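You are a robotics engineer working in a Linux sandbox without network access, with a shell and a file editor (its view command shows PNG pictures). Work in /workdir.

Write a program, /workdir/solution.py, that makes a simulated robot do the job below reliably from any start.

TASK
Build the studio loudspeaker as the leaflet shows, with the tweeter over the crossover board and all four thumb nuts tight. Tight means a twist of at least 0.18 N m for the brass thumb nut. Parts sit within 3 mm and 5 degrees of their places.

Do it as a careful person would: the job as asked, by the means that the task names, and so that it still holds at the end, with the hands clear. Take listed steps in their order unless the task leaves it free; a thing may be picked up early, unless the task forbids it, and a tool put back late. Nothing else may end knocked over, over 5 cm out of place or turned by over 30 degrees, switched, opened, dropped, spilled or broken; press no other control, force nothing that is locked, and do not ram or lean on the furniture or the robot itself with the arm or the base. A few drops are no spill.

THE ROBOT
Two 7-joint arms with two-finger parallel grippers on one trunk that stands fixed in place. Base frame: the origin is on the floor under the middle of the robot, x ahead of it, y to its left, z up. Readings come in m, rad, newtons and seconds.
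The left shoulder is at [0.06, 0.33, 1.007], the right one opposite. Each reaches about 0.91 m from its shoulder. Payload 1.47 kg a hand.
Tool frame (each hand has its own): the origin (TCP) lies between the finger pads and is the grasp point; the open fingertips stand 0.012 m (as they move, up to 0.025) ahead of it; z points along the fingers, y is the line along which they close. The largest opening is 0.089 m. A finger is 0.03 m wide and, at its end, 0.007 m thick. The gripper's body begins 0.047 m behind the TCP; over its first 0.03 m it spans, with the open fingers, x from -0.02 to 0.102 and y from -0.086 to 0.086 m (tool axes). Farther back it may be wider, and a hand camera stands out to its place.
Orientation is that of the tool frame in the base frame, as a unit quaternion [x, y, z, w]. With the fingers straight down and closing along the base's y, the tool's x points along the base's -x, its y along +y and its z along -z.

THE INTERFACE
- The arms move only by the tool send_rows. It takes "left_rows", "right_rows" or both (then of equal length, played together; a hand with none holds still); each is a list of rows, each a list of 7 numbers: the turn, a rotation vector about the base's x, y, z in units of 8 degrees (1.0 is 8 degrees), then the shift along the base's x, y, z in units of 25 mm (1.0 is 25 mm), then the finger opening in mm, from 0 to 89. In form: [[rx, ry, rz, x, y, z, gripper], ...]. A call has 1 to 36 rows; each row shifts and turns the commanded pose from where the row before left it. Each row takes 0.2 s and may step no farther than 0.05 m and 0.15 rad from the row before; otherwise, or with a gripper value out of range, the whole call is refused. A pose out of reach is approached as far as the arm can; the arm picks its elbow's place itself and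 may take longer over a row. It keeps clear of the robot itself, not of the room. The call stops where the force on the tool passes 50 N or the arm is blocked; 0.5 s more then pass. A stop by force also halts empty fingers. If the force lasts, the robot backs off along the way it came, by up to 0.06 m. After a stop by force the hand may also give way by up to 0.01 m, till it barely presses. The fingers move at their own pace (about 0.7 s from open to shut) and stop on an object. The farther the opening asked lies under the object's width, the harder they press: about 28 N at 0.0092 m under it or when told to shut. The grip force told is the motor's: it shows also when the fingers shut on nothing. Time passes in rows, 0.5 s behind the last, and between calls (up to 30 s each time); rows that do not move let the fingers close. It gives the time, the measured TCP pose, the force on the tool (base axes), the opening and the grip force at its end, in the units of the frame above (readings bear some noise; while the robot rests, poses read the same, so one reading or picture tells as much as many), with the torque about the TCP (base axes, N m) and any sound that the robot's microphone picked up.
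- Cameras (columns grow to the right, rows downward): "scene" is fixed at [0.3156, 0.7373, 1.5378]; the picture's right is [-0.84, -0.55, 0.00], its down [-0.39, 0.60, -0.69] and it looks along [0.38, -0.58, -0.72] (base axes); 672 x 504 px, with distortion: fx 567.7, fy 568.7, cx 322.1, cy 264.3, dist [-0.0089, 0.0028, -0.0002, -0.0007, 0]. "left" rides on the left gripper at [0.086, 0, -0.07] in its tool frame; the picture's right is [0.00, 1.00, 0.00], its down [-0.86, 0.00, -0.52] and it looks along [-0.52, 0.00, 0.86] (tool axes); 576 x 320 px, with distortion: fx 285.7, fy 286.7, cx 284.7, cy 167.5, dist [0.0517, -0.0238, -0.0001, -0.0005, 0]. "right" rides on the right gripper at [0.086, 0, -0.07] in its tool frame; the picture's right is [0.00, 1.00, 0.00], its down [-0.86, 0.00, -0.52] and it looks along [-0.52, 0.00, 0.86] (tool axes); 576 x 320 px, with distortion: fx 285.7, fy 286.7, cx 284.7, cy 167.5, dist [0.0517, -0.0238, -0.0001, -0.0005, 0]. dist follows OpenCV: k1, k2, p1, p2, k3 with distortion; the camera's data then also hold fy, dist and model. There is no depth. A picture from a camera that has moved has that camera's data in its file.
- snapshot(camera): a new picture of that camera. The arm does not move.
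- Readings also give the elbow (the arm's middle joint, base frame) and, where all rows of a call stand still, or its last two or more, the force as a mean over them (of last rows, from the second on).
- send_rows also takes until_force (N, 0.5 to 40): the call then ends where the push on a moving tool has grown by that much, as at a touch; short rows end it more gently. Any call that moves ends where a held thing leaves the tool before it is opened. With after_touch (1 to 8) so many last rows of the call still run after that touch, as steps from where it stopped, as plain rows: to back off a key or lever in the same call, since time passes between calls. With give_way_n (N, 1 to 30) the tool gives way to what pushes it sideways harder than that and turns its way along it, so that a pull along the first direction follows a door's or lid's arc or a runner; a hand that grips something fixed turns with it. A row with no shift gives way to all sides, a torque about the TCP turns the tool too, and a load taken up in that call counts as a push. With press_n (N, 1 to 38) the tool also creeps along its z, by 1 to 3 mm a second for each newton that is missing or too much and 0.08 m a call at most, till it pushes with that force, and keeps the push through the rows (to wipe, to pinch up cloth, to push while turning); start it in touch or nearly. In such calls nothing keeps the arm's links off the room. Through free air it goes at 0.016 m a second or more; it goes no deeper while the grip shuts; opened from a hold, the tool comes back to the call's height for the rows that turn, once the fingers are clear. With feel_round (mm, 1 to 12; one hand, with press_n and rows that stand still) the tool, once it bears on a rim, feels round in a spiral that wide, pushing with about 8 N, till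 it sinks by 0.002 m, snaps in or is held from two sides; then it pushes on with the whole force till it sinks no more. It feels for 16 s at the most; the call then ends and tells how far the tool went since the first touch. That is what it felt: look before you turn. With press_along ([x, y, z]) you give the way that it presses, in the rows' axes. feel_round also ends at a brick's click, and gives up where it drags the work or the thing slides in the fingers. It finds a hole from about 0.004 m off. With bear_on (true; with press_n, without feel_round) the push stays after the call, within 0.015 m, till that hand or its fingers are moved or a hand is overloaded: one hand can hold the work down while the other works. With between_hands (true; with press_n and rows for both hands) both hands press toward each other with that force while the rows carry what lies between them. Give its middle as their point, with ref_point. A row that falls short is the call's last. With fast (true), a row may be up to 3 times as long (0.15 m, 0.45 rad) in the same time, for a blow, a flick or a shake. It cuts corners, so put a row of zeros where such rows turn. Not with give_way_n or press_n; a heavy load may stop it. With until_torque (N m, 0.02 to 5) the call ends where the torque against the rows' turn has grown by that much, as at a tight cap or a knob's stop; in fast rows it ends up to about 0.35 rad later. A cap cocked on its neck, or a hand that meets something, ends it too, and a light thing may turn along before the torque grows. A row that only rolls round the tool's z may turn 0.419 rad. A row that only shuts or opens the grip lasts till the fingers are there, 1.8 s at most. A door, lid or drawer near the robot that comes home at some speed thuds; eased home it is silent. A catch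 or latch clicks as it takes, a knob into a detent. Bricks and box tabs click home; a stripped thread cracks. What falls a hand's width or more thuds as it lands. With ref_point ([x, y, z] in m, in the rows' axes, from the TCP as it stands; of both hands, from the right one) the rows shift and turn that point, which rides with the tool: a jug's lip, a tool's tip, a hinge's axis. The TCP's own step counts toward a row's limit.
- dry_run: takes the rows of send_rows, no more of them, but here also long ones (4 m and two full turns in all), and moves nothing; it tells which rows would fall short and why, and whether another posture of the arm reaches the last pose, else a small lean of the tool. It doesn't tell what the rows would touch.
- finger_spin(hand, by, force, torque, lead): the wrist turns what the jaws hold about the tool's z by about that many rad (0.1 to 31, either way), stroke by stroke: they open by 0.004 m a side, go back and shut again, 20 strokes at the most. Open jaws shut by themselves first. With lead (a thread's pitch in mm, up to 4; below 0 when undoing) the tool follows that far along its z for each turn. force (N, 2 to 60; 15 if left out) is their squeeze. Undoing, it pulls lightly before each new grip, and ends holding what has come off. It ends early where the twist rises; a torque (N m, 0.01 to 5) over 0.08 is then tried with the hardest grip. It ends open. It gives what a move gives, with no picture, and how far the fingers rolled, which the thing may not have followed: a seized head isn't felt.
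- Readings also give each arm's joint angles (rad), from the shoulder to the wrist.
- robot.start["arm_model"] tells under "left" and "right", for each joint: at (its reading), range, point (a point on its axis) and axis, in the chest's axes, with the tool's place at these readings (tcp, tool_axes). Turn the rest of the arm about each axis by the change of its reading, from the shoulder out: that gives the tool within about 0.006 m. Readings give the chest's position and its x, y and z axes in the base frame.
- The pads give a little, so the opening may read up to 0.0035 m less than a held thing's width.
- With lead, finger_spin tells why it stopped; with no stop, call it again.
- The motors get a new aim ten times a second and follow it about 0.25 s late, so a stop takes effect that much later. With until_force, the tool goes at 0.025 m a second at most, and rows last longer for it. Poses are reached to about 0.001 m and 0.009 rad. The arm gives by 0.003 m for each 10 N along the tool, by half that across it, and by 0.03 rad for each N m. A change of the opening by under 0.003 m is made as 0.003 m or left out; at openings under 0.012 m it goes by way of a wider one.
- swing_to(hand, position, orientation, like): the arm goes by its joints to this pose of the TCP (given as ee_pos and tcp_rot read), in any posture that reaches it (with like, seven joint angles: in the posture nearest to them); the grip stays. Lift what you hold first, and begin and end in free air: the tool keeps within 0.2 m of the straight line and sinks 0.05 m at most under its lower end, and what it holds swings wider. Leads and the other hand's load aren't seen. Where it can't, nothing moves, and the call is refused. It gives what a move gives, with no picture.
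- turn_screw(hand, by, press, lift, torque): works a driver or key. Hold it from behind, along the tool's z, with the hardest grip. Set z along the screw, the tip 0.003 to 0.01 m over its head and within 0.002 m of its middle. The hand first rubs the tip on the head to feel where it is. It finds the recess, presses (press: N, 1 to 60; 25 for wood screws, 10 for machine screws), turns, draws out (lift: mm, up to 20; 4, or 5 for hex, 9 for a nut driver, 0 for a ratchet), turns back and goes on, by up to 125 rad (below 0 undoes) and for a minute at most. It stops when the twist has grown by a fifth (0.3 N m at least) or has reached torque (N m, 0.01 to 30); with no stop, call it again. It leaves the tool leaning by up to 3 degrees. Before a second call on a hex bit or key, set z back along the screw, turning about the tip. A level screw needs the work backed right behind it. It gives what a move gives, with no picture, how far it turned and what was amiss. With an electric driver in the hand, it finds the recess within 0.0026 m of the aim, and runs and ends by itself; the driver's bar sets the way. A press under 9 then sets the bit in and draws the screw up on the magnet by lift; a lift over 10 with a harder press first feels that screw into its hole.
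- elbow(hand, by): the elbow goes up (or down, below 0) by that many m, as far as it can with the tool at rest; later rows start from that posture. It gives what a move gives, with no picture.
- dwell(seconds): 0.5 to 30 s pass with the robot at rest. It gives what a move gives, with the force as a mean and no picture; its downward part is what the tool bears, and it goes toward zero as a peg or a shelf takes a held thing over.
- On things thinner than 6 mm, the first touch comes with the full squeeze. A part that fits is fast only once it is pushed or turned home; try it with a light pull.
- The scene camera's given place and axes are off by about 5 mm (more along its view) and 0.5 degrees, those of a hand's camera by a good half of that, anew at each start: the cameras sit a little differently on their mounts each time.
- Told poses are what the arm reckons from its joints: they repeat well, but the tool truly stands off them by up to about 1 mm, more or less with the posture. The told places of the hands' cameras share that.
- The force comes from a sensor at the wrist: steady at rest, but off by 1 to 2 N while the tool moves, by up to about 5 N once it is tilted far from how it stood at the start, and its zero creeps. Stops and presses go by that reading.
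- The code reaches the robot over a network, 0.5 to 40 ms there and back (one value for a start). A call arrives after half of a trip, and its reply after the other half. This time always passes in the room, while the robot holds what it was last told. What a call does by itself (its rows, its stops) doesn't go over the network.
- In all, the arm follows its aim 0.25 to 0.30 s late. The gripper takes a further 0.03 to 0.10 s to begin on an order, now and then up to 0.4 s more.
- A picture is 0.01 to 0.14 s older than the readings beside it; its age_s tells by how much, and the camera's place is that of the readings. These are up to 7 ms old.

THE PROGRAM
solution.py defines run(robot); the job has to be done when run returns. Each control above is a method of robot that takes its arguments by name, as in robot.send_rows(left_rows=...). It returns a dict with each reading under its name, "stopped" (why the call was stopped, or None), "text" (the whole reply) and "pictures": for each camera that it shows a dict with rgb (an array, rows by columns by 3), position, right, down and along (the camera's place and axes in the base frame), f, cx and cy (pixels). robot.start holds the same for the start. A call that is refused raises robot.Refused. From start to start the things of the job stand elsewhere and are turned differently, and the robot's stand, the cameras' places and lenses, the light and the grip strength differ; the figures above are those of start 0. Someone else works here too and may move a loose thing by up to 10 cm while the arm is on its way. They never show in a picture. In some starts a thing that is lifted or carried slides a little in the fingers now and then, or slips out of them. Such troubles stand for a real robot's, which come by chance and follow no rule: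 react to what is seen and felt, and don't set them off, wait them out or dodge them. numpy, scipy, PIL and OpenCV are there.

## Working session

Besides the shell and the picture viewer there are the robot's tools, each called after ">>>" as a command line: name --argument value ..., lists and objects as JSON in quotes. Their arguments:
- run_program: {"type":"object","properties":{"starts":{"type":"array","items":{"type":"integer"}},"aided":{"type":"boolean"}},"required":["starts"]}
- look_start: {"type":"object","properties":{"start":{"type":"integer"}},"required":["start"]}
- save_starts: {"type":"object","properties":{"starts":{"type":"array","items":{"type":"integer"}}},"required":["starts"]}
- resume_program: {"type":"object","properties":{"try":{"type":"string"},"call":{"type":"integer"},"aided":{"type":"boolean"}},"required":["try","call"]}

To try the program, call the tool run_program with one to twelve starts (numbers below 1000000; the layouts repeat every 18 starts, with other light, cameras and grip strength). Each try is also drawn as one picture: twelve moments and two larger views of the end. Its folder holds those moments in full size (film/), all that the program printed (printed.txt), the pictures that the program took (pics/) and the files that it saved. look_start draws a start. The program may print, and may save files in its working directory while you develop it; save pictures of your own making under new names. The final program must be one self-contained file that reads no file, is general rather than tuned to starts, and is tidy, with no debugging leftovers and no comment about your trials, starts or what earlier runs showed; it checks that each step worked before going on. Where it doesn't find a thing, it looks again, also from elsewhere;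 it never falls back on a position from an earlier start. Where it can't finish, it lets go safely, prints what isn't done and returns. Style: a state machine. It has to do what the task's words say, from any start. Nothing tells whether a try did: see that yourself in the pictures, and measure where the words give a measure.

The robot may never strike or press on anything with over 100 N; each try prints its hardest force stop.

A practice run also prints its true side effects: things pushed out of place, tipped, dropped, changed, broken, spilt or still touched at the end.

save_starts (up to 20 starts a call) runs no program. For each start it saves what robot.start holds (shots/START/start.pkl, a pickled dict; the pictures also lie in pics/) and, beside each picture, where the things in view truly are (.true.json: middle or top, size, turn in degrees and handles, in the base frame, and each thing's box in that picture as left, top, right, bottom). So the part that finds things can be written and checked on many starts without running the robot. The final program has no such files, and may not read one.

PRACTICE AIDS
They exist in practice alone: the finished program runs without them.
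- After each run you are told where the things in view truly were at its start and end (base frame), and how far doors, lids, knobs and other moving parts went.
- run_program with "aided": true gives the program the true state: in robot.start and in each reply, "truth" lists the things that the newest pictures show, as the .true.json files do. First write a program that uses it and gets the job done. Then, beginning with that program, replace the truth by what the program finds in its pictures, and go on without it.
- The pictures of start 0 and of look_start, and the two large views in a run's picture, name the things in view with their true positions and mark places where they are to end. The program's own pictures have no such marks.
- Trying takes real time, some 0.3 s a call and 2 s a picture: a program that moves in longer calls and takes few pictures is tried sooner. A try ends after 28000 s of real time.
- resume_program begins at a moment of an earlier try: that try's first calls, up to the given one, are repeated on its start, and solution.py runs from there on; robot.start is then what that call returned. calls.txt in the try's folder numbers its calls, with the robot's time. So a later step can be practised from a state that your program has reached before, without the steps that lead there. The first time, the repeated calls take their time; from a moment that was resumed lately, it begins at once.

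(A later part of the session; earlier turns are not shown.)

```bash
cd /workdir && cat src/50_plan.py; cat build.py; ls dev my runs | head -150
```

```text
# ------------------------------------------------------------------ planning

HEADINGS = np.arange(0, 360, 15) * DEG
LEANS = np.array([0, 8, -8, 16, -16, 24, -24, 28, 32, -32, 36, 40, 48, 58]) * DEG     # the extremes are a right angle apart
SMALL_LEANS = LEANS[np.abs(LEANS) < 25 * DEG]
LEAST_ROOM, GOOD_ROOM = 1.5 * MM, 5 * MM
MOST_EASE = GOOD_ROOM + 0.15 * ENOUGH_ROOM
RELEASE_PLAY, OVER_THE_FLOOR = 7 * MM, 2.5 * MM


@dataclass
class Move:
    """One hand takes a thing and brings it somewhere."""
    hand: Hand
    thing: Thing
    grip: Grip
    grasp: Pose                  # the tool in the thing's frame
    lean: float
    ease: float = 0.0
    target: Pose = None
    seat: Pose = None            # set if the target is a place in the cabinet
    route: tuple = ()            # the poses that the cabinet is slid through
    held: bool = False


def under_pad(lean):
    """How far the corners of a leaning finger reach below the middle of its pad."""
    return max(PAD_DEPTH * np.cos(lean) + 10 * MM * abs(np.sin(lean)), FINGER_HALF_WIDTH * MM * abs(np.sin(lean)))


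def grasps(bench, thing, grip, lean):
    """Tool poses in the thing's frame, with the fingers closing about level and leaning by `lean`."""
    axes = thing.pose @ grip.pose
    any_heading = HEADINGS if abs(axes.R[2, 2]) > np.cos(8 * DEG) else bearing(axes.R[2]) + LENGTHWAYS
    for heading in grip.headings or any_heading:
        across = axes.R @ level(heading + np.pi / 2)
        facing = bearing(across) - np.pi / 2
        R = turn(np.arcsin(np.clip(across[2], -1, 1)) * level(facing)) @ attitude(facing, lean, facing)
        slant = np.arccos(np.clip(-R[:, 2] @ axes.R[:, 2], -1, 1))
        rise = max(under_pad(slant) - grip.ledge, 0)
        if abs(across[2]) < 0.45 and rise < 6.5 * MM and (slant < np.pi / 2 or np.isinf(grip.ledge)):
            pad = axes.p + rise * axes.R[:, 2]
            if lean > 20 * DEG and bench.floor(pad - 0.025 * level(facing)) > bench.floor(pad):
                pad += 7 * MM * R[:, 0]      # the fingers pass over the board's edge
            pad[2] = max(pad[2], bench.floor(pad) + OVER_THE_FLOOR + under_pad(lean))
            yield thing.pose.inverse() @ Pose(pad - (tip_ahead(grip.width) - PAD_DEPTH) * R[:, 2], R)


def nut_grip(hand, pose):
    """The tool's pose for turning a nut, with the wrist in the middle of its range."""
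    return Pose(pose.apply(NUT.middle) + UP * (tip_ahead(NUT.grips[0].width) - PAD_DEPTH),
                attitude(bearing(pose.p - hand.shoulder)))


def lowest(move, pose):
    """The height of the lowest point of the fingers and the held thing, with that at `pose`."""
    return min((pose @ move.grasp).apply(hand_skin(move.grip.width))[:, 2].min(), pose.apply(move.thing.kind.rims)[:, 2].min())


def lifted(bench, move, pose):
    """The tool's pose over `pose` at which the thing and the fingers pass over everything."""
    return (pose @ move.grasp).raised(max(bench.safe_height - lowest(move, pose), 0.02))


def room_at(bench, move, pose, play):
    """The least of the arm's spare reach and the hand's clearance, holding the thing at this pose."""
    hand, tool = move.hand, pose @ move.grasp
    reach = hand.spare_reach(tool)
    if reach > -LAST_STRETCH:
        reach = min(reach, hand.spare_reach(lifted(bench, move, pose)))
    reach = LEAST_ROOM + 0.4 * (reach + LAST_STRETCH)
    if reach < LEAST_ROOM:
        return reach
    if move.grip.headings and (move.thing is bench.cabinet or move.seat and pose is not move.thing.pose):
        return min(reach, ENOUGH_ROOM)      # these have but one grip, and it suits their places
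    return min(reach, bench.room(*hand.hull(tool, move.grip.width + play), move.thing))


def ease_at(bench, move, pose, play):
    """How well a hold at this pose suits: roomy, upright, with the wrist unwound and the thing in the camera's view."""
    room, tool = room_at(bench, move, pose, play), pose @ move.grasp
    if room < LEAST_ROOM:
        return -np.inf
    eye, points = (bench.cabinet.pose.local(p) for p in (tool.raised(0.03).apply(CAMERA_MOUNT), pose.p[None]))
    enter, leave = CABINET_BULK.crossing(eye, points, 5 * MM)
    hidden = enter[0] < min(leave[0], 1) and not bench.cabinet.covers(pose.p)
    return (min(room, GOOD_ROOM) + 0.15 * room - 7 * MM * norm(split_attitude(tool.R)[1])
            - 0.5 * MM * move.hand.roll(tool) ** 2 - 2.5 * MM * hidden)


def pick_ups(bench, hands, thing, grips, leans):
    """The ways to take a thing, the easiest first."""
    found = []
    for grip, lean, hand in product(grips, leans, hands):
        moves = [Move(hand, thing, grip, grasp, lean) for grasp in grasps(bench, thing, grip, lean)]
        for move in moves:
            move.ease = ease_at(bench, move, thing.pose, grip.play)
        moves = sorted((move for move in moves if move.ease > -np.inf), key=lambda move: -move.ease)
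        found += moves if thing.kind.symmetry or thing.pose.tilt > 8 * DEG else moves[:1]
    return sorted(found, key=lambda move: -move.ease)


def can_pick(bench, hands, thing, leans, room):
    return any(room_at(bench, Move(hand, thing, grip, grasp, lean), thing.pose, grip.play) > room
               for lean, grip, hand in product(leans, thing.kind.grips, hands) for grasp in grasps(bench, thing, grip, lean))


def best_move(bench, picks, targets):
    """The easiest way to go from one of the pick-ups to one of its targets."""
    best, least = None, -np.inf
    for pick in picks:
        for target in targets(pick) if pick.ease + MOST_EASE > least else ():
            ease = pick.ease + ease_at(bench, pick, target, RELEASE_PLAY)
            if ease > least:
                best, least = replace(pick, target=target, ease=ease), ease
    return best


def turned(kind, pose):
    """All the poses in which a thing fills the same place."""
    yaws = np.arange(0, 6, kind.symmetry) if kind.symmetry else HEADINGS
    return [pose @ Pose.flat(0, 0, 0, yaw) for yaw in yaws]


def plan_fitting(bench, hands, thing):
    """A move straight into the cabinet."""
    if thing.pose.tilt > 8 * DEG:
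        return None
    picks = pick_ups(bench, hands, thing, thing.kind.grips[:1], [0] if thing.kind is NUT else SMALL_LEANS)
    moves = (best_move(bench, [replace(pick, seat=seat) for pick in picks],
                       lambda pick: turned(thing.kind, bench.cabinet.pose @ seat)) for seat in bench.seats(thing.kind))
    return first(moves)


def standings(move, spot, tilt):
    """The poses in which the held thing can be stood on a spot at this tilt."""
    kind, across = move.thing.kind, move.grasp.R[:, 1]
    if abs(across[2]) > 0.7:
        ups = [level(bearing(-move.grasp.R[:, 2]))] * (tilt == 90)
    else:
        ups = [np.cos(tilt * DEG) * UP + np.sin(tilt * DEG) * level(bearing(across) + side) for side in CROSSWAYS]
    for up in ups[:2 if tilt % 180 else 1]:
        R = Rotation.align_vectors([UP, (0, 1, 0)], [up, across], [1e6, 1])[0].as_matrix()
        heading, lean = split_attitude(R @ move.grasp.R)
        if LEANS.min() - 4 * DEG < lean @ level(heading - np.pi / 2) < LEANS.max() + 4 * DEG:
            for yaw in HEADINGS:
                pose = kind.stood(turn(yaw * UP) @ R).shifted(spot)
                finger = (pose @ move.grasp).apply(hand_skin(move.grip.width))[:, 2].min()
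                yield pose.raised(np.clip(spot[2] + OVER_THE_FLOOR - finger, 0, 4 * MM))


def free_spots(bench, thing, keep_clear=()):
    """Spots on the board with room for a thing, the roomiest and nearest first."""
    board, size = bench.board.pose, thing.kind.radius
    grid = np.stack(np.meshgrid(np.arange(-0.155, 0.08, 0.015), np.arange(-0.42, 0.43, 0.015), [0.0]), -1).reshape(-1, 3)
    spots = board.apply(grid)
    room = np.minimum(-3 * KIT_BOARD.solids[0].side_distance(grid) - 1.5 * size, 0.06 + size)
    for pose, solids in [*bench.bodies(thing), *keep_clear]:
        for solid in solids:
            room = np.minimum(room, solid.side_distance(pose.local(spots)) - 0.25 * solid.z1)
    room -= size
    merit = room - 0.05 * norm(spots - thing.middle) - 0.05 * np.abs(spots[:, 1]) - 0.3 * np.maximum(grid[:, 0], 0)
    chosen = []
    for index in np.argsort(-merit):
        if room[index] > 5 * MM and all(norm(spots[index] - spot) > 0.04 for spot in chosen):
            chosen.append(spots[index])
    return chosen[:10]


def plan_relay(bench, hands, thing, keep_clear=(), cabinet_pose=None):
    """A move to a free spot from which a part can go on: upright, or as much nearer to it as one grip allows."""
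    picks = pick_ups(bench, hands, thing, thing.kind.grips, LEANS)
    makeshift = None
    for tilt in (tilt for tilt in thing.kind.tilts if tilt < thing.pose.tilt / DEG + 35):
        for spot in free_spots(bench, thing, keep_clear):
            move = best_move(bench, picks, lambda pick: standings(pick, spot, tilt))
            if move and can_go_on(hands, *bench.imagined(thing, move.target, cabinet_pose or bench.cabinet.pose)):
                return move
            makeshift = makeshift or move
    return makeshift


def can_go_on(hands, bench, thing):
    if thing.pose.tilt < 8 * DEG:
        return plan_fitting(bench, hands, thing)
    spot = np.r_[thing.middle[:2], bench.floor(thing.middle)]
    tilts = [tilt for tilt in thing.kind.tilts if tilt < thing.pose.tilt / DEG - 20]
    return best_move(bench, pick_ups(bench, hands, thing, thing.kind.grips, LEANS),
                     lambda pick: (pose for tilt in tilts for pose in standings(pick, spot, tilt)))


def plan_unblocking(bench, hands, thing):
    """Takes a neighbour away from a part that the hands can't get at."""
    keep_clear = [(Pose.flat(*thing.middle), (drum(100, 0, 0),))]
    neighbours = sorted((part for part in bench.movable if part is not thing), key=lambda part: norm(part.middle - thing.middle))
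    return first(plan_relay(bench, hands, part, keep_clear) for part in neighbours
                 if norm(part.middle - thing.middle) < 0.09 + part.kind.radius)


def stud_reach(hands, cabinet_pose):
    """The spare reach at the worst of the studs, for the hand that is better placed there."""
    over = [cabinet_pose.apply(seat.p) + 0.055 * UP for seat in NUT_SEATS]
    return min(max(hand.spare_reach(Pose(point, FINGERS_DOWN)) for hand in hands) for point in over)


def sweep(route):
    """The cabinet's poses, closely spaced, along a route."""
    return [Pose(a.p + share * (b.p - a.p), b.R) for a, b in zip(route, route[1:])
            for share in np.linspace(0, 1, 2 + int(norm(b.p - a.p) / 0.015))]


def gap(body, poses):
    """How near the cabinet comes to a body while it passes through these poses."""
    pose, solids = body
    rim = pose.apply(np.vstack([solid.rims()[::2, :3] for solid in solids]))
    return min(CABINET_BULK.side_distance(at.local(rim)).min() for at in poses)


def plan_slide(bench, hands):
    """Finds where the cabinet should stand, so that every stud and every loose part can be reached.

    Returns the route there and the parts that lie in the way, or None if it stands well as it is.
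    """
    start, board = bench.cabinet.pose, bench.board.pose
    fixed = [(board, KIT_BOARD.solids[1:]), *(bench.part(kind).body() for kind in PLATES)]
    far = [part for part in bench.movable if part.middle[0] > start.p[0]]
    near = [part for part in bench.movable if part not in far]

    def stranded(parts, pose, leans, room):
        futures = [(part, *bench.imagined(part, part.pose, pose, part in near)) for part in parts]
        return [part for part, then, copy in futures if not can_pick(then, hands, copy, leans, room)]

    if stud_reach(hands, start) > 0 and not stranded(far, start, LEANS, LEAST_ROOM):
        return None
    options, here = [], board.local(start.p)
    least_gap = min(5 * MM, *(gap(body, [start]) for body in fixed)) - 1e-6
    for x, y in product(np.arange(-0.095, 0.06, 0.008), np.arange(-0.16, 0.161, 0.008)):
        end = Pose.flat(*board.apply((x, y, 0))[:2], start.p[2], start.yaw)
        reach = stud_reach(hands, end)
        if reach < 4 * MM or min(gap(body, [end]) for body in fixed) < 5 * MM:
            continue
        for aside in (y, here[1], np.clip(y, -0.035, 0.035)):
            route = [start, *(Pose(np.r_[board.apply((u, aside, 0))[:2], start.p[2]], start.R) for u in (here[0], x)), end]
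            poses = sweep(route)
            if min(gap(body, poses) for body in fixed) > least_gap:
                in_way = [part for part in near if gap(part.body(), poses) < 6 * MM or gap(part.body(), [end]) < 18 * MM]
                options.append((0.03 * len(in_way) + 0.3 * norm(end.p - start.p) - min(reach, 0.02), route, in_way))
                break
    options.sort(key=lambda option: option[0])
    tried = []
    for _, route, in_way in options:
        if all(norm(route[-1].p - place) > 0.015 for place in tried):
            if not stranded(far, route[-1], LEANS, 3 * MM):
                break
            tried.append(route[-1].p)
    else:
        if not options or stud_reach(hands, start) > 0:
            return None
        _, route, in_way = options[0]
    close = [part for part in near if part not in in_way and gap(part.body(), route[-1:]) < 0.06]
    return route, in_way + stranded(close, route[-1], SMALL_LEANS, 3 * MM)


def plan_next(bench, hands):
    """The next move: the leaflet's steps in their order, with room made for them where it lacks."""
    due = [part for part in bench.loose if part.kind is bench.loose[0].kind]
    slide = None if bench.part(BAFFLE).seat else plan_slide(bench, hands)
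    if not slide:
        cabinet = bench.cabinet.pose
        behind = [part for part in bench.movable if part.middle[0] > cabinet.p[0] + 0.07
                  and not can_go_on(hands, *bench.imagined(part, part.pose, cabinet))]
        fittings = filter(None, (plan_fitting(bench, hands, part) for part in due))
        return (first(plan_relay(bench, hands, part) for part in behind)
                or max(fittings, key=lambda move: move.ease, default=None)
                or first(plan(bench, hands, part) for plan in (plan_relay, plan_unblocking) for part in due))
    route, in_way = slide
    if not in_way:
        picks = pick_ups(bench, hands, bench.cabinet, CABINET.grips, [0])
        return best_move(bench, [replace(pick, route=route) for pick in picks], lambda pick: route[-1:])
    keep_clear = [(pose, (CABINET_BULK,)) for pose in sweep(route)]
    goes_in_first = any(part.kind in (BLOCK, CROSSOVER) for part in in_way)
    return (goes_in_first and plan_fitting(bench, hands, due[0])
            or first(plan_relay(bench, hands, part, keep_clear, route[-1]) for part in in_way)
            or first(plan_unblocking(bench, hands, part) for part in in_way))
"""build.py final | dev [extra.py] [--resume RUN CALL]"""
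import os,sys,glob,pickle,zlib,base64,re
src=''.join(open(f).read() for f in sorted(glob.glob('/workdir/src/*.py')))
a=sys.argv[1:]
if a[0]=='final':
    src=''.join(l for l in src.splitlines(True) if not l.rstrip().endswith('#D'))
else:
    src+=open('/workdir/dev/trace.py').read()+open('/workdir/dev/wrap.py').read()
    if '--resume' in a:
        i=a.index('--resume'); run,call=a[i+1],int(a[i+2]); a=a[:i]
        S=pickle.load(open(f'/workdir/runs/{run}/states.pkl','rb')); key=[k for k in S if k[0]==call and k[1].startswith(os.environ.get('S',''))][0]
        n=int(re.search(r'start(\d+)',run).group(1))%18
        st=pickle.load(open(f'/workdir/shots/{n}/start.pkl','rb')); st={k:v for k,v in st.items() if k!='pictures'}
        src+=f"RESUME = {base64.b64encode(zlib.compress(pickle.dumps((call,st,S[key])))).decode()!r}\n"; print(key)
    for f in a[1:]: src+=open(f).read()
open('/workdir/solution.py','w').write(src); compile(src,'s','exec')
dev:
base.py
explore1.py
explore2.py
explore3.py
explore4.py
gather.py
gather2.py
gather3.py
log.py
meas.py
mont.py
off.py
show.py
sub.py
trace.py
wrap.py

my:
a.png
d0left.npy
d0right.npy
e.py
e_few.py
e_orbit.py
e_spin.py
m0.png
m1.png
m2.png
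o1.txt
o2.txt
src_ctx2
src_ctx3
t1.py
t10.py
t11.py
t12.py
t13.py
t14.py
t15.py
t2.py
t3.py
t4.py
t5.py
t6.py
t7.py
t8.py
t9.py

runs:
002_start0
003_start0
004_start0
005_start0
006_start17
006_start2
006_start6
006_start8
007_start6
007_start8
008_start0
008_start1
008_start10
008_start12
008_start15
008_start2
008_start6
008_start7
008_start8
009_start0
010_start0
011_start0
012_start0
013_start0
014_start0
015_start0
016_start0
016_start1
016_start3
016_start4
016_start5
016_start9
017_start3
018_start0
019_start0
020_start10
020_start17
020_start2
020_start3
020_start4
020_start5
020_start6
020_start7
020_start8
020_start9
021_start3
```

```bash
cd /workdir && cat dev/trace.py dev/wrap.py dev/off.py dev/show.py dev/sub.py my/t15.py my/e_spin.py
```

```text
import pickle, base64, zlib, os, time
np.set_printoptions(precision=4, suppress=True, linewidth=170)
_lines = []; _pics = []; _states = {}; _calls = [0]; _shown = []
QUIET = True
def trace(*a):
    _lines.append(f'[{_calls[0]}] ' + ' '.join(np.array2string(x, precision=4 if np.abs(x).max() < 1.1 and x.size and abs(x.flat[0]) > .3 else 2) if isinstance(x, np.ndarray) else f'{x:.4g}' if isinstance(x, float) else str(x) for x in a))
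    if not QUIET: __builtins_print(_lines[-1])
__builtins_print = print
def describe(m):
    a = split_attitude((m.thing.pose @ m.grasp).R); c = split_attitude((m.target @ m.grasp).R)
    return (f'{"FIT" if m.seat else "SLIDE" if m.route else "RELAY"} {m.thing.kind.name} ({m.thing.pose.p[0]:.3f},{m.thing.pose.p[1]:.3f},t{m.thing.pose.tilt/DEG:.0f}) {m.hand.side} '
            f'h{a[0]/DEG:.0f}/{norm(a[1])/DEG:.0f}>h{c[0]/DEG:.0f}/{norm(c[1])/DEG:.0f} ease {m.ease*1e3:.1f} to ({m.target.p[0]:.3f},{m.target.p[1]:.3f},t{m.target.tilt/DEG:.0f})')
def shown(picture, kind, pose, screens=()):
    s = picture.edges(kind, pose, screens)
    for t in sorted(getattr(picture, 'entry', {}).get('truth') or [], key=lambda t: norm(t['centre'] - pose.p)):
        if kind.name in t['name']:
            _lines[-1] += f"   ERR {np.round((pose.apply(UP * (.124 if kind is CABINET else kind.height) / 2) - t['centre']) / MM, 1)} t{t['tilt']}"; break
    if hasattr(picture, 'entry'): picture.entry['dots'].append(picture.project(pose.apply(s[:, :3]))); picture.entry['fits'].append((kind.name, pose.p, pose.R))
KINDS = {k.name: k for k in (KIT_BOARD, CABINET, *LEAFLET_ORDER)}
def _enc(x):
    if isinstance(x, Pose): return ('P', x.p, x.R, next((i for i, s in enumerate(NUT_SEATS) if s is x), None))
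    if isinstance(x, Grip): return ('G', *[(k.name, k.grips.index(x)) for k in KINDS.values() if x in k.grips][0])
    if isinstance(x, (list, tuple)): return ('L', [_enc(v) for v in x])
    return ('V', x)
def _dec(x):
    if x[0] == 'P': return NUT_SEATS[x[3]] if x[3] is not None else Pose(x[1], x[2])
    if x[0] == 'G': return KINDS[x[1]].grips[x[2]]
    if x[0] == 'L': return [_dec(v) for v in x[1]]
    return x[1]
def checkpoint(job):
    b = job.bench; things = [b.board, b.cabinet, *b.parts]; m = job.move
    _states[_calls[0], job.state.name] = dict(
        things=[{k: _enc(v) for k, v in vars(t).items() if k != 'kind'} for t in things],
        hands=[{k: _enc(v) for k, v in vars(h).items() if k not in ('robot',)} for h in pickle_hands(job)],
        move=m and dict({k: _enc(v) for k, v in vars(m).items() if k not in ('hand', 'thing')}, hand=job.hands.index(m.hand), thing=things.index(m.thing)),
        job={k: v for k, v in vars(job).items() if isinstance(v, (int, float))}, state=job.state.name)
    _states[_calls[0], job.state.name] = pickle.loads(pickle.dumps(_states[_calls[0], job.state.name]))
    trace('==', job.state.name)
    if STOP(job): job.state = State.DONE; raise StopIteration
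def pickle_hands(job): return job.hands
def STOP(job): return False
def restore(job, s):
    b = job.bench; things = [b.board, b.cabinet, *b.parts]
    for t, d in zip(things, s['things']):
        for k, v in d.items(): setattr(t, k, _dec(v))
    for h, d in zip(job.hands, s['hands']):
        for k, v in d.items(): setattr(h, k, _dec(v))
    if s['move']:
        d = dict(s['move']); hand, thing = job.hands[d.pop('hand')], things[d.pop('thing')]
        job.move = Move(hand=hand, thing=thing, **{k: _dec(v) for k, v in d.items()})
    vars(job).update(s['job']); job.state = State[s['state']]
_picture = Hand.picture; _truth = []
def _logged(self):
    p = _picture(self)
    p.entry = dict(data=p.data, side=self.side, p=p.tool.p, R=p.tool.R, opening=p.opening, tag=_calls[0], mount=self.mount_error.copy(), dots=[], fits=[], board_z=None)
    p.entry['truth'] = _truth[0] if _truth else None
    _pics.append(p.entry)
    return p
Hand.picture = _logged
def print(*a):
    trace('!!', *a); __builtins_print(f'[{_calls[0]}]', *a)
class Counting:
    def __init__(s, robot, start=None): s.r = robot; s.start = start or robot.start; s.Refused = robot.Refused
    def __getattr__(s, name):
        def call(**kw):
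            _calls[0] += 1
            reply = getattr(s.r, name)(**kw)
            if reply.get('stopped') and 'as much as was asked' not in reply['stopped'] or name == 'finger_spin' or 'feel_round' in kw: trace('    ~', name, reply.get('stopped'), '|', reply['text'].split(']]')[-1].split('truth')[0][:TEXT].replace('\n', ' ; ') if not reply.get('stopped') else '')
            if reply.get('truth') is not None: _truth[:] = [reply['truth']]
            return reply
        return call
TEXT = 600
RESUME = None
def EXPERIMENT(job): job.run()
def run(robot):
    import traceback
    t0 = time.process_time()
    try:
        if RESUME:
            call, start, state = pickle.loads(zlib.decompress(base64.b64decode(RESUME)))
            _calls[0] = call
            job = Assembly(Counting(robot, {**start, **robot.start})); restore(job, state)
        else:
            job = Assembly(Counting(robot))
        EXPERIMENT(job)
    except StopIteration: pass
    except Exception: __builtins_print(traceback.format_exc()[-1500:])
    __builtins_print('calls', _calls[0], 'pics', len(_pics), 'cpu', round(time.process_time() - t0))
    open('trace.txt', 'w').write('\n'.join(_lines) + '\n')
    pickle.dump(_pics, open('log.pkl', 'wb')); pickle.dump(_states, open('states.pkl', 'wb'))
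import glob,pickle,json,sys,time,os
src="".join(open(f).read() for f in sorted(glob.glob("/workdir/src/*.py"))+["/workdir/dev/trace.py"])
exec(compile(src,'src','exec'),globals())
sys.path.insert(0,'/workdir/dev')
from mont import mont
np.set_printoptions(precision=4, suppress=True, linewidth=170)
class FakeHand:
    def __init__(s,side): s.side=side; s.mount_error=np.zeros(6); s.balance=(0.0,0.0,np.log(85)); s.board_z=None; s.sign=1 if side=='left' else -1
def load(run,use_mount=False):
    log=pickle.load(open(f'/workdir/runs/{run}/log.pkl','rb'))
    H={s:FakeHand(s) for s in ('left','right')}; out=[]
    for e in log:
        h=H[e['side']]; h.pose=Pose(e['p'],e['R']); h.opening=e['opening']
        if use_mount: h.mount_error=e['mount']; h.board_z=e['board_z']
        p=Picture(e['data'],h); p.tag=e['tag']; p.entry=e; out.append(p)
    return H,out
def truth(n):
    T={}
    for f in glob.glob(f'/workdir/shots/{n%18}/pics/*.true.json'):
        for t in json.load(open(f))['things']:
            T[(t['name'],tuple(t['centre']))]=t
    T=list(T.values()); y0=Y0[n%18]
    for name,c,z in (('loudspeaker cabinet',(.717,y0,.814),(.752,.876)),('baffle board',(.735,y0+.275,.774),(.768,.78)),('loudspeaker face plate',(.735,y0-.275,.772),(.768,.776))):
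        if not any(t['name']==name for t in T): T.append(dict(name=name,centre=list(c),yaw=-90,tilt=0,foot_top_z=z))
    return T
Y0={}
for y,ns in ((.12,(0,1,13)),(.07,(7,8,17)),(.02,(3,4,5,6,11,12,15,16)),(-.03,(2,9,14)),(-.08,(10,))):
    for n in ns: Y0[n]=y
def tpose(t): return Pose.flat(t['centre'][0],t['centre'][1],t['foot_top_z'][0],np.radians(t['yaw']+90))
def bgr(p): return np.ascontiguousarray(np.asarray(p.data['rgb'])[:,:,::-1])
def overlay(p,items,scale=2,screens=(),crop=None):
    im=cv2.resize(bgr(p),None,fx=scale,fy=scale,interpolation=cv2.INTER_CUBIC)
    for kind,pose in items:
        s=p.edges(kind,pose,screens)
        for uv in p.project(pose.apply(s[:,:3])):
            cv2.circle(im,tuple(np.round(((uv+0.5)*scale-0.5)*16).astype(int)),8,(0,0,255),-1,cv2.LINE_AA,4)
    if crop is not None:
        c=(p.project(np.array(crop[0]))*scale).astype(int); r=crop[1]*scale
        im=np.pad(im,((r,r),(r,r),(0,0)))[c[1]:c[1]+2*r,c[0]:c[0]+2*r]
    return im
def bytag(P,*tags): return [next(p for p in P if p.tag==t) for t in tags]
def snaps(run,names,hand):
    out=[]
    for nm in names:
        d=pickle.load(open(f'/workdir/runs/{run}/snap_{nm}.pkl','rb')); r=d['rep']; s=hand.side
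        if s+'_ee_pos' not in r: continue
        hand.pose=Pose(np.array(r[s+'_ee_pos']),Rotation.from_quat(r[s+'_tcp_rot']).as_matrix()); hand.opening=r[s+'_opening']
        if norm(hand.pose.p-d['pic']['position'])>.13: continue
        p=Picture(d['pic'],hand); p.tag=nm; out.append(p)
    return out
def zoom(p,items,centre,r,size=420,screens=(),gamma=.6):
    im=overlay(p,[],4,crop=(centre,r)); im=(255*(im/255)**gamma).astype(np.uint8)
    c=(p.project(np.array(centre))*4).astype(int)-4*r; k=size/im.shape[0]; im=cv2.resize(im,(size,size),interpolation=cv2.INTER_CUBIC)
    for kind,pose in items:
        s=p.edges(kind,pose,screens)
        for uv in p.project(pose.apply(s[:,:3])): cv2.circle(im,tuple(np.round((((uv+.5)*4-c)*k-.5)*16).astype(int)),12,(0,0,255),-1,cv2.LINE_AA,4)
    return im
def fit_model(make,params,groups,free,rounds=4,sig=2.0):
    """make(**params)->Kind; groups: [[pose,pictures,screens,freedom]]"""
    from scipy.optimize import least_squares
    names=list(free); x0=np.array([params[k] for k in names],float)
    for it in range(rounds):
        kind=make(**params); M=[]
        for gi,(pose,pics,screens,fr) in enumerate(groups):
            for p in pics:
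                s=p.edges(kind,pose,screens)
                if not len(s): continue
                px,ac,fo=p.find_edges(pose.apply(s[:,:3]),s[:,3:]@pose.R.T,[5,4,3,2,2,2][it])
                eye=pose.local(p.camera.p)
                def allp(k):
                    o=k.solids if k.outline is None else k.outline
                    return np.vstack([np.zeros((0,6)),*k.marks,*k.sunk_marks,*[e for so in o for e in (so.rims(),so.flanks(eye))]])[:,:3]
                A=allp(kind); idx=np.argmin(norm(s[fo,None,:3]-A[None]),1); J=[]
                for k in names:
                    for d in (.01,-.01):
                        B=allp(make(**{**params,k:params[k]+d}))
                        if B.shape==A.shape: break
                    J.append((B-A)[idx]/d)
                M.append((gi,p,A[idx],np.array(J),px[fo],ac[fo]))
        cur=np.array([params[k] for k in names])
        def res(x):
            d=x[:len(names)]; G=x[len(names):].reshape(-1,6)
            r=[((p.project(groups[gi][0].nudged(G[gi]*groups[gi][3]).apply(A+np.einsum('k,knj->nj',d,J)))-px)*ac).sum(1) for gi,p,A,J,px,ac in M]
            return np.concatenate(r+[(cur+d-x0)/sig,G.ravel()])
        r=least_squares(res,np.zeros(len(names)+6*len(groups)),loss='soft_l1',f_scale=.3)
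        params={**params,**dict(zip(names,cur+r.x[:len(names)]))}
        for g,d in zip(groups,r.x[len(names):].reshape(-1,6)): g[0]=g[0].nudged(d*g[3])
    sd=np.sqrt(np.diag(np.linalg.pinv(r.jac.T@r.jac)))*.5
    print({k:f'{params[k]:.2f}±{e:.2f}' for k,e in zip(names,sd)},'med res',np.median(np.abs(r.fun)).round(2))
    for g in groups: print('   ',g[0].p,round(g[0].yaw/DEG,2))
    return make(**params)
def topview(b,k=700):
    im=np.full((int(.62*k),int(1.2*k),3),255,np.uint8); y0=b.board.pose.p[1]
    uv=lambda p:np.stack([(y0+.6-p[...,1])*k,(1.0-p[...,0])*k],-1).astype(np.int32)
    for th in [b.board,*b.things()]:
        for s in th.kind.solids:
            for q in uv(th.pose.apply(s.rims()[:,:3])): cv2.circle(im,tuple(q),0,(0,140,0) if th is b.board else (0,0,200) if th.kind is NUT else (90,40,0),-1)
        if th is not b.board: cv2.putText(im,th.kind.name[:3],tuple(uv(th.pose.p)),0,.4,(0,0,0))
    for y in(.33,-.33): cv2.circle(im,tuple(uv(np.array([.06,y]))),int(.714*k),(200,120,200),1)
    return im
"""show.py RUN cols scale tag... : pictures with fitted dots (tag may be a-b)"""
import sys,pickle,cv2,numpy as np
sys.path.insert(0,'/workdir/dev'); from mont import mont
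L=pickle.load(open(f'/workdir/runs/{sys.argv[1]}/log.pkl','rb')); sc=float(sys.argv[3]); ims=[]
want=lambda t: any(int(x.split('-')[0])<=t<=int(x.split('-')[-1]) for x in sys.argv[4:])
for e in L:
    if not want(e['tag']): continue
    im=(255*(np.asarray(e['data']['rgb'])[:,:,::-1]/255)**0.75).astype(np.uint8); im=cv2.resize(im,None,fx=sc,fy=sc,interpolation=cv2.INTER_CUBIC)
    for d,c in zip(e['dots'],[(0,0,255),(0,255,255),(255,0,255),(255,255,0)]*3):
        for uv in d: cv2.circle(im,tuple(np.round(((uv+.5)*sc-.5)*16).astype(int)),10,c,-1,cv2.LINE_AA,4)
    cv2.putText(im,f"{e['tag']}{e['side'][0]}",(4,16),0,.55,(255,255,255),2); ims.append(im)
cv2.imwrite('/workdir/my/a.png',mont(ims,int(sys.argv[2]))); print(len(ims))
def sub(f,*pairs):
    f='/workdir/'+f; s=open(f).read()
    for a,b in zip(pairs[::2],pairs[1::2]):
        assert s.count(a)==1,(a,s.count(a)); s=s.replace(a,b)
    open(f,'w').write(s)
exec(open('/workdir/dev/off.py').read())
ims=[]
for run,tag in [a.split(':') for a in sys.argv[1:]]:
    H,P=load(run,True); p=[q for q in P if q.tag<=int(tag)][-1]; p.hand.mount_error=p.entry['mount']
    name,c,R=p.entry['fits'][-1]
    ims.append(zoom(p,[(KINDS[name],Pose(c,R))],c+UP*.01,40,320))
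while len(ims)%4: ims.append(ims[0]*0)
cv2.imwrite('/workdir/my/a.png',np.vstack([np.hstack(ims[i:i+4]) for i in range(0,len(ims),4)]))
TEXT=900
QUIET=False
def nutfit(job,hand):
    p=hand.picture()
    guess=Pose.flat(*hand.pose.p[:2],.752+.113)
    f=fit_edges(NUT,guess,[p],[.001,.001,.01,1e-5,1e-5,1e-5],spans=(10,7,5,3,2,2)); shown(p,NUT,f.pose)
    trace('nut',f.quality,f.count,f.pose.p, 'tcp',hand.pose.p)
def EXPERIMENT(job):
    hand=job.move.hand
    hand.set_opening(.036)
    job.robot.dwell(seconds=1)
    nutfit(job,hand)
    hand.settle(hand.pose.at_height(.8985))
    nutfit(job,hand)
    for i in range(8):
        r=hand.note(job.robot.finger_spin(hand=hand.side,by=6.28,lead=1.0,torque=0.25))
        trace(r['t'],hand.pose.p, hand.force, split_attitude(hand.pose.R)[0]/DEG, hand.readings['joint angles'][-1])
        nutfit(job,hand)
        if r['fingers rolled']<6: break
```

```bash
cd /workdir && ls runs/020_start3 runs/020_start3/film; tail -60 runs/020_start3/trace.txt | cut -c1-200
```

```text
runs/020_start3:
calls.txt
film
film.png
log.pkl
pics
printed.txt
solution.py
states.pkl
trace.txt

runs/020_start3/film:
00_0s.png
01_44s.png
02_108s.png
03_175s.png
04_253s.png
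05_367s.png
06_505s.png
07_819s.png
08_1177s.png
09_1420s.png
10_1667s.png
11_1901s.png
[569]   nut 0.7 57 [ 0.06  0.18 -0.24]   ERR [ 0.8 -1.  -0.8] t0
[572]     ~ finger_spin the twist at the wrist rose to the torque asked for | 
[572]   spun 0.017 2 [0.02, 0.0, 0.0] [ 0.1   0.89 -0.31] 1583
[574] == TIGHTEN
[577]   work 0.91 160 [-1.13  0.01  1.65] -0.01   ERR [-0.2  0.1  1.1] t0
[577]   nut 0.73 55 [ 0.08 -0.01 -1.4 ]   ERR [-1.  -0.6 -0.3] t0
[581]     ~ finger_spin the twist at the wrist rose to the torque asked for | 
[581]   spun 0.489 2 [-0.01, 0.05, -0.01] [ 0.5466  0.5455 -0.7023] 1611
[583] == TIGHTEN
[585]   work 0.97 190 [ 0.26  0.16 -0.5 ] 0.12   ERR [0.  0.3 0.6] t0
[585]   nut 0.84 57 [-0.02  0.13 -1.55]   ERR [-0.6 -0.8 -0.9] t0
[591]     ~ finger_spin the twist at the wrist rose to the torque asked for | 
[591]   spun 0.873 2 [0.01, 0.07, -0.02] [ 0.6845  0.5879 -0.4528] 1637
[593] == TIGHTEN
[596]   work 0.98 111 [ 0.8769 -0.2024 -0.3561] -0.12   ERR [0.9 0.1 0.3] t0
[596]   nut 0.85 55 [ 0.03  0.08 -0.41]   ERR [ 0.8 -0.5 -0.2] t0
[599]     ~ finger_spin the twist at the wrist rose to the torque asked for | 
[599]   spun 0.175 2 [0.0, -0.02, -0.01] [-0.4293  0.4086 -0.6366] 1663
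[601] == TIGHTEN
[603]   work 0.98 187 [ 0.3434  0.0505 -0.4874] 0.18   ERR [ 1.3  0.1 -0.2] t0
[603]   nut 0.7 56 [ 0.07  0.2  -0.29]   ERR [ 0.8 -0.8 -0.5] t0
[608]     ~ finger_spin the twist at the wrist rose to the torque asked for | 
[608]   spun 0.017 2 [0.0, -0.01, -0.01] [ 0.04  0.4  -0.17] 1684
[610] == TIGHTEN
[613]   work 0.91 162 [-1.51 -0.06  1.12] -0.2   ERR [-0.3  0.1  0.9] t0
[613]   nut 0.76 55 [ 0.09 -0.04 -1.45]   ERR [-1.  -0.6 -0.6] t0
[620]     ~ finger_spin the twist at the wrist rose to the torque asked for | 
[620]   spun 1.571 3 [0.02, 0.09, -0.02] [ 1.29 -0.52 -0.33] 1719
[622] == TIGHTEN
[624]   work 0.97 191 [-0.    0.24 -0.25] 0.05   ERR [-0.3  0.3  0.6] t0
[624]   nut 0.67 57 [-0.02  0.19 -1.41]   ERR [-1.  -0.8 -0.8] t0
[627]     ~ finger_spin the twist at the wrist rose to the torque asked for | 
[627]   spun 1.082 3 [0.01, 0.07, -0.02] [ 1.0166  0.5375 -0.6176] 1744
[629] == TIGHTEN
[632]   work 0.99 111 [ 1.0441 -0.6161 -0.9611] -0.11   ERR [ 0.8 -0.3 -0.3] t0
[632]   nut 0.82 55 [ 0.03  0.07 -0.38]   ERR [ 0.8 -0.8 -0.7] t0
[636]     ~ finger_spin the twist at the wrist rose to the torque asked for | 
[636]   spun 0.175 2 [0.02, -0.02, -0.01] [ 0.3662  0.0103 -0.6834] 1772
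[638] == TIGHTEN
[640]   work 0.97 194 [-0.24  0.46 -0.51] 0   ERR [ 0.5  0.2 -0.8] t0
[640]   nut 0.73 56 [ 0.06  0.18 -0.08]   ERR [ 0.5 -0.  -0.9] t0
[644]     ~ finger_spin the twist at the wrist rose to the torque asked for | 
[644]   spun 0.017 2 [0.01, -0.02, -0.02] [ 0.02  0.81 -0.67] 1792
[646] == TIGHTEN
[649]   work 0.9 162 [-1.05 -0.17  1.57] -0.01   ERR [-0.5  0.   0.7] t0
[649]   nut 0.71 55 [ 0.08 -0.05 -1.44]   ERR [-1.4 -0.6 -0.7] t0
[657]     ~ finger_spin the twist at the wrist rose to the torque asked for | 
[657]   spun 1.571 3 [-0.01, 0.1, -0.02] [ 1.36  0.5  -0.69] 1828
[659] == TIGHTEN
[661]   work 0.96 191 [ 0.3811 -0.2754 -0.1925] 0.06   ERR [-0.1 -0.3  0.6] t0
[661]   nut 0.77 57 [-0.03  0.19 -1.46]   ERR [-1.  -0.4 -0.9] t0
[665]     ~ finger_spin the twist at the wrist rose to the torque asked for | 
[665]   spun 1.85 4 [0.0, 0.11, -0.02] [ 0.89  0.5  -1.18] 1862
[667] == TIGHTEN
[670]   work 0.99 112 [ 0.8404  0.1062 -1.0988] -0.11   ERR [ 0.7 -0.2 -0.5] t0
[670]   nut 0.8 55 [ 0.05  0.12 -0.28]   ERR [ 0.8 -0.6 -0.8] t0
[676]     ~ finger_spin the twist at the wrist rose to the torque asked for | 
[676]   spun 0.017 2 [0.0, 0.01, -0.02] [-0.4663  0.5269 -0.5643] 1893
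[678] == FINISH
[678] !! not done: the thumb nuts are not all tight
```

View /workdir/runs/020_start3/film.png

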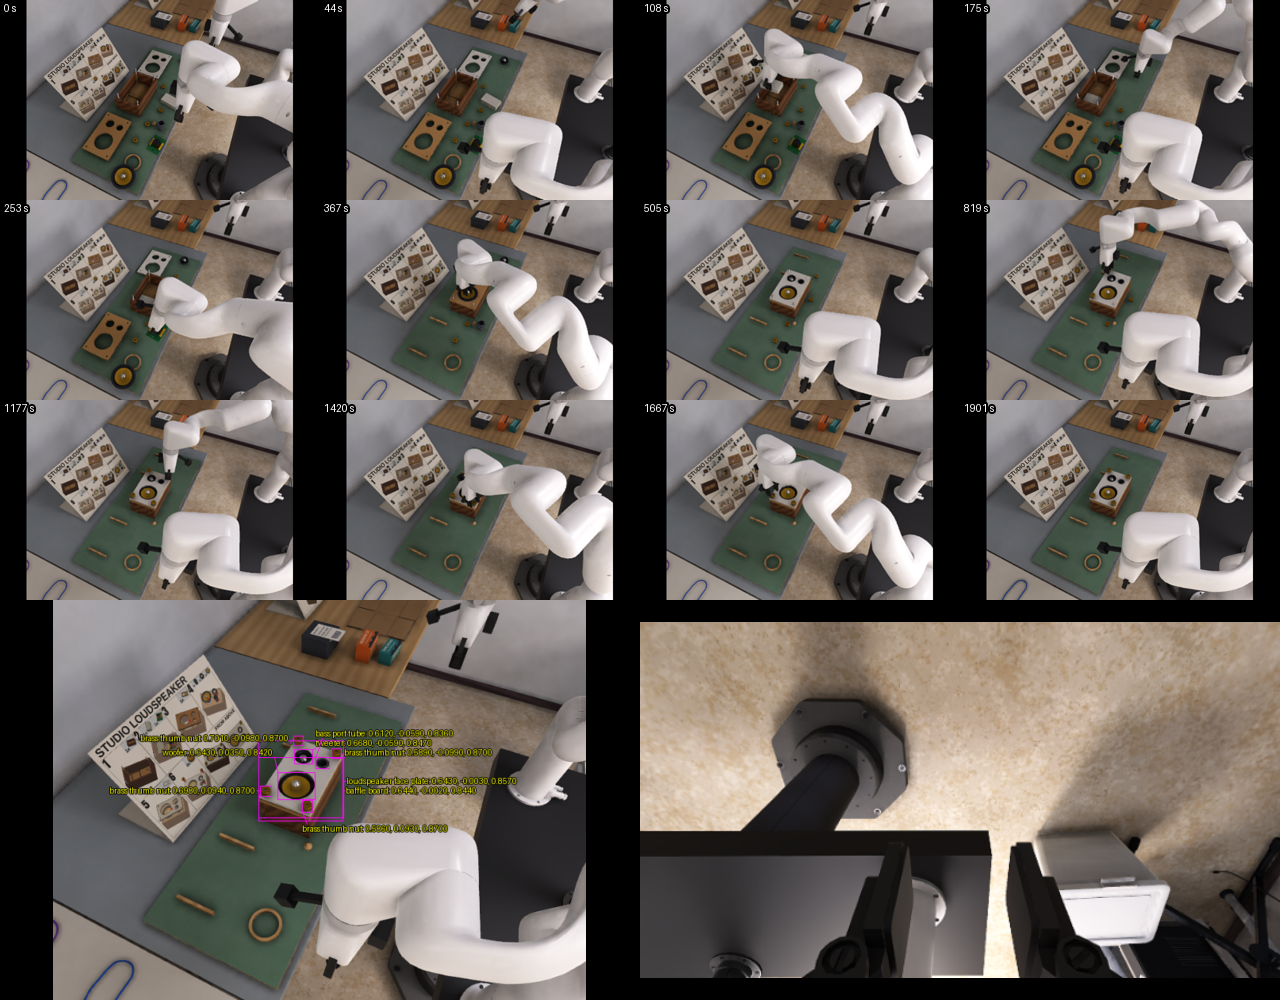

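```bash
cd /workdir && cat runs/020_start3/printed.txt | tail -30 | cut -c1-400; head -5 runs/020_start3/calls.txt; tail -20 runs/020_start3/calls.txt | cut -c1-200; cat runs/021_start3/trace.txt | cut -c1-250 | head -50
```

```text
[678] not done: the thumb nuts are not all tight
calls 680 pics 125 cpu 65
1 3.5 s swing_to
2 7.1 s send_rows
3 7.1 s snapshot
4 9.7 s send_rows
5 9.7 s snapshot
661 1833.1 s snapshot
662 1834.0 s send_rows
663 1835.0 s send_rows
664 1837.7 s send_rows
665 1862.5 s finger_spin
666 1863.9 s send_rows
667 1865.9 s send_rows
668 1870.0 s send_rows
669 1873.7 s send_rows
670 1873.7 s snapshot
671 1874.7 s send_rows
672 1875.6 s send_rows
673 1876.6 s send_rows
674 1877.5 s send_rows
675 1880.3 s send_rows
676 1893.2 s finger_spin
677 1894.6 s send_rows
678 1895.3 s send_rows
679 1900.1 s send_rows
680 1901.3 s send_rows
[649]   work 0.9 163 [-0.81  0.03  1.88] 0   ERR [-0.3  0.2  1. ] t0
[650] !! [(-117.0, 0.87)]
[655]     ~ finger_spin the twist at the wrist rose to the torque asked for | 
[658] !! 60 0.26 the twist at the wrist rose to the torque asked for 0.873 2 [(-117.0, 0.87)] None ;fingers rolled: 0.873;strokes: 2;stopped: the twist at the wrist rose to the torque asked for
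[661]     ~ finger_spin the twist at the wrist rose to the torque asked for | 
[664] !! 40 0.26 the twist at the wrist rose to the torque asked for 1.937 4 [(-117.0, 0.87)] None ;fingers rolled: 1.937;strokes: 4;stopped: the twist at the wrist rose to the torque asked for
[668]     ~ finger_spin the twist at the wrist rose to the torque asked for | 
[671] !! 15 0.26 the twist at the wrist rose to the torque asked for 1.344 4 [(-117.0, 0.87)] None ;fingers rolled: 1.344;strokes: 4;stopped: the twist at the wrist rose to the torque asked for
[674]     ~ finger_spin None |  ; fingers rolled: 6.004 ; strokes: 6
[677] !! 60 0.32 None 6.004 6 [(-117.0, 0.87)] None ;fingers rolled: 6.004;strokes: 6
[685]     ~ finger_spin None |  ; fingers rolled: 6.004 ; strokes: 3
[688] !! 60 0.4 None 6.004 3 [(-117.0, 0.87)] None ;fingers rolled: 6.004;strokes: 3
[694]     ~ finger_spin None |  ; fingers rolled: 6.004 ; strokes: 3
[697] !! 60 0.5 None 6.004 3 [(-117.0, 0.87)] None ;fingers rolled: 6.004;strokes: 3
[701]     ~ finger_spin None |  ; fingers rolled: 6.004 ; strokes: 3
[704] !! 60 0.65 None 6.004 3 [(-117.0, 0.87)] None ;fingers rolled: 6.004;strokes: 3
[706]   work 0.97 189 [-0.4752 -0.4105 -0.3348] -0.22   ERR [-0.7 -0.2  0.7] t0
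[707] !! [(-14.0, 0.87)]
[710]     ~ finger_spin the twist at the wrist rose to the torque asked for | 
[713] !! 60 0.26 the twist at the wrist rose to the torque asked for 0.925 2 [(-14.0, 0.87)] None ;fingers rolled: 0.925;strokes: 2;stopped: the twist at the wrist rose to the torque asked for
[717]     ~ finger_spin the twist at the wrist rose to the torque asked for | 
[720] !! 40 0.26 the twist at the wrist rose to the torque asked for 4.608 7 [(-17.0, 0.87)] None ;fingers rolled: 4.608;strokes: 7;stopped: the twist at the wrist rose to the torque asked for
```

```bash
cd /workdir && for r in runs/020_start*; do echo $r $(grep "  grip" $r/trace.txt | awk '{print $4}' | sort -n | awk '{a[NR]=$1} END{print a[1], a[int(NR/2)], a[NR]}') "| spins:" $(grep -c "~ finger_spin" $r/trace.txt) "twist" $(grep -c "finger_spin the twist" $r/trace.txt); done; grep -h "~ finger_spin" runs/020_start*/trace.txt | grep -v "torque asked" | cut -d' ' -f2- | sed 's/[0-9.]\+/N/g' | sort | uniq -c; grep -n "TIGHTEN" runs/020_start17/trace.txt | head -1; sed -n '/== TIGHTEN/,$p' runs/020_start17/trace.txt | grep -v "~\|==" | cut -c1-150 | head -50
```

```text
runs/020_start10 27.3 27.9 28.6 | spins: 9 twist 0
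runs/020_start17 20.6 21.6 22.3 | spins: 18 twist 8
runs/020_start2 26.6 27.6 28 | spins: 0 twist 0
runs/020_start3 27.2 27.9 28.6 | spins: 28 twist 20
runs/020_start4 27.3 27.7 28.2 | spins: 4 twist 0
runs/020_start5 27.1 27.7 28.2 | spins: 3 twist 0
runs/020_start6 26.9 28.1 28.6 | spins: 4 twist 0
runs/020_start7 | spins: 0 twist 0
runs/020_start8 26.6 28.1 28.5 | spins: 2 twist 0
runs/020_start9 20.2 22 22.4 | spins: 2 twist 0
     33     ~ finger_spin None |  ; fingers rolled: N ; strokes: N
      9     ~ finger_spin it turns too hard, or the strokes slip, at about N N m | 
362:[516] == TIGHTEN
[519]   work 0.59 176 [ 3.93  0.11 -0.33] -0.55   ERR [ 1.7 -0.1  0.4] t2
[519]   nut 0.67 57 [-0.13 -0.31 -1.62]   ERR [ 1.5  0.2 -0.2] t0
[522]   spun 3.019 4 [0.01, -0.02, -0.02] [-1.17 -0.57 -1.29] 1218
[527]   work 0.81 145 [-3.54 -0.58 -0.27] 0.03   ERR [-1.8 -0.7  1.2] t1
[527]   nut 0.82 57 [ 0.12 -0.2   1.35]   ERR [-0.6 -0.5  0.5] t0
[531]   spun 17.45 8 [0.04, 0.01, 0.01] [ 0.55  0.33 -2.39] 1306
[535]   work 0.79 184 [ 1.26  0.34 -0.47] -0.22   ERR [-0.6 -0.4  0.7] t1
[535]   nut 0.82 55 [ 0.16 -0.4  -0.58]   ERR [ 0.3 -0.4  1.1] t0
[541]   spun 3.456 6 [0.06, -0.04, 0.01] [ 1.67 -0.75 -0.09] 1361
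[546]   work 0.98 111 [ 0.93  0.2  -1.18] -0.26   ERR [ 0.4 -0.2 -0.5] t1
[546]   nut 0.77 57 [ 0.   -0.02  2.94]   ERR [ 0.1 -0.3 -1.6] t0
[551]   spun 19.02 7 [0.07, 0.01, -0.02] [-0.79 -0.18 -4.33] 1439
[555]   work 0.86 177 [ 0.18  0.06 -0.36] -0.08   ERR [ 0.5 -0.1 -0.9] t1
[555]   nut 0.74 57 [-0.05 -0.2  -0.59]   ERR [ 0.3 -0.2 -1.4] t0
[560]   spun 3.019 4 [0.08, -0.05, -0.03] [-0.5013  0.0181 -0.6452] 1477
[565]   work 0.89 152 [-1.94 -0.5   0.54] -0.02   ERR [-1.4 -0.6  0.7] t0
[565]   nut 0.74 57 [ 0.22 -0.4  -0.26]   ERR [-1.1 -1.1  0.4] t0
[574]   spun 9.128 6 [0.01, 0.04, 0.0] [ 0.5   0.06 -2.61] 1546
[578]   work 0.93 190 [0.3  0.55 0.19] -0.11   ERR [-1.1 -0.1  0.9] t0
[578]   nut 0.85 55 [ 0.14 -0.32 -0.55]   ERR [-1.1 -0.4  0.3] t0
[581]   spun 0.297 2 [-0.01, -0.04, 0.0] [ 0.19 -0.4   0.48] 1566
[586]   work 0.99 109 [ 1.53  0.17 -0.79] -0.18   ERR [ 0.4 -0.9  0.1] t0
[586]   nut 0.63 57 [-0.15 -0.34  1.09]   ERR [ 0.7  0.  -0.8] t0
[590]   spun 8.255 6 [0.05, -0.01, -0.02] [-0.91 -0.35 -1.87] 1626
[594]   work 0.86 184 [ 0.04  0.39 -0.3 ] -0.09   ERR [ 0.5 -0.5 -0.2] t0
[594]   nut 0.72 57 [-0.08 -0.22  0.29]   ERR [ 0.9 -0.   0.1] t0
[597]   spun 0.96 2 [0.06, -0.01, -0.02] [-1.29 -0.29 -0.07] 1650
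[602]   work 0.92 153 [-1.83 -0.83  0.69] 0.14   ERR [-1.4 -1.3  0.5] t0
[602]   nut 0.56 57 [ 0.2  -0.39 -0.12]   ERR [-1.5 -0.5  0.4] t0
[605]   spun 0.017 2 [-0.03, -0.01, -0.01] [ 0.7749 -0.656  -0.4398] 1675
[609]   work 0.93 189 [ 0.4846 -0.1834  0.2623] 0.11   ERR [-0.9 -1.5  0.7] t0
[609]   nut 0.85 55 [ 0.14 -0.29 -0.63]   ERR [-0.9 -0.9  0.1] t0
[618]   spun 7.819 11 [0.04, 0.04, -0.01] [ 0.21  0.98 -1.1 ] 1772
[623]   work 0.99 110 [ 1.35  0.81 -0.91] -0.24   ERR [ 0.5  0.3 -0.2] t0
[623]   nut 0.54 56 [-0.16 -0.38  0.05]   ERR [ 0.8  0.2 -1.1] t0
[623] !! tighten: a nut is not on its stud
[628]   sighting thumb nut [ 0.6419 -0.1056  0.7641] 90 0.82 1
[628] !! no way to go on was found
[628] !! not done: the thumb nut is not in its place
[628] !! not done: the thumb nuts are not all tight
```

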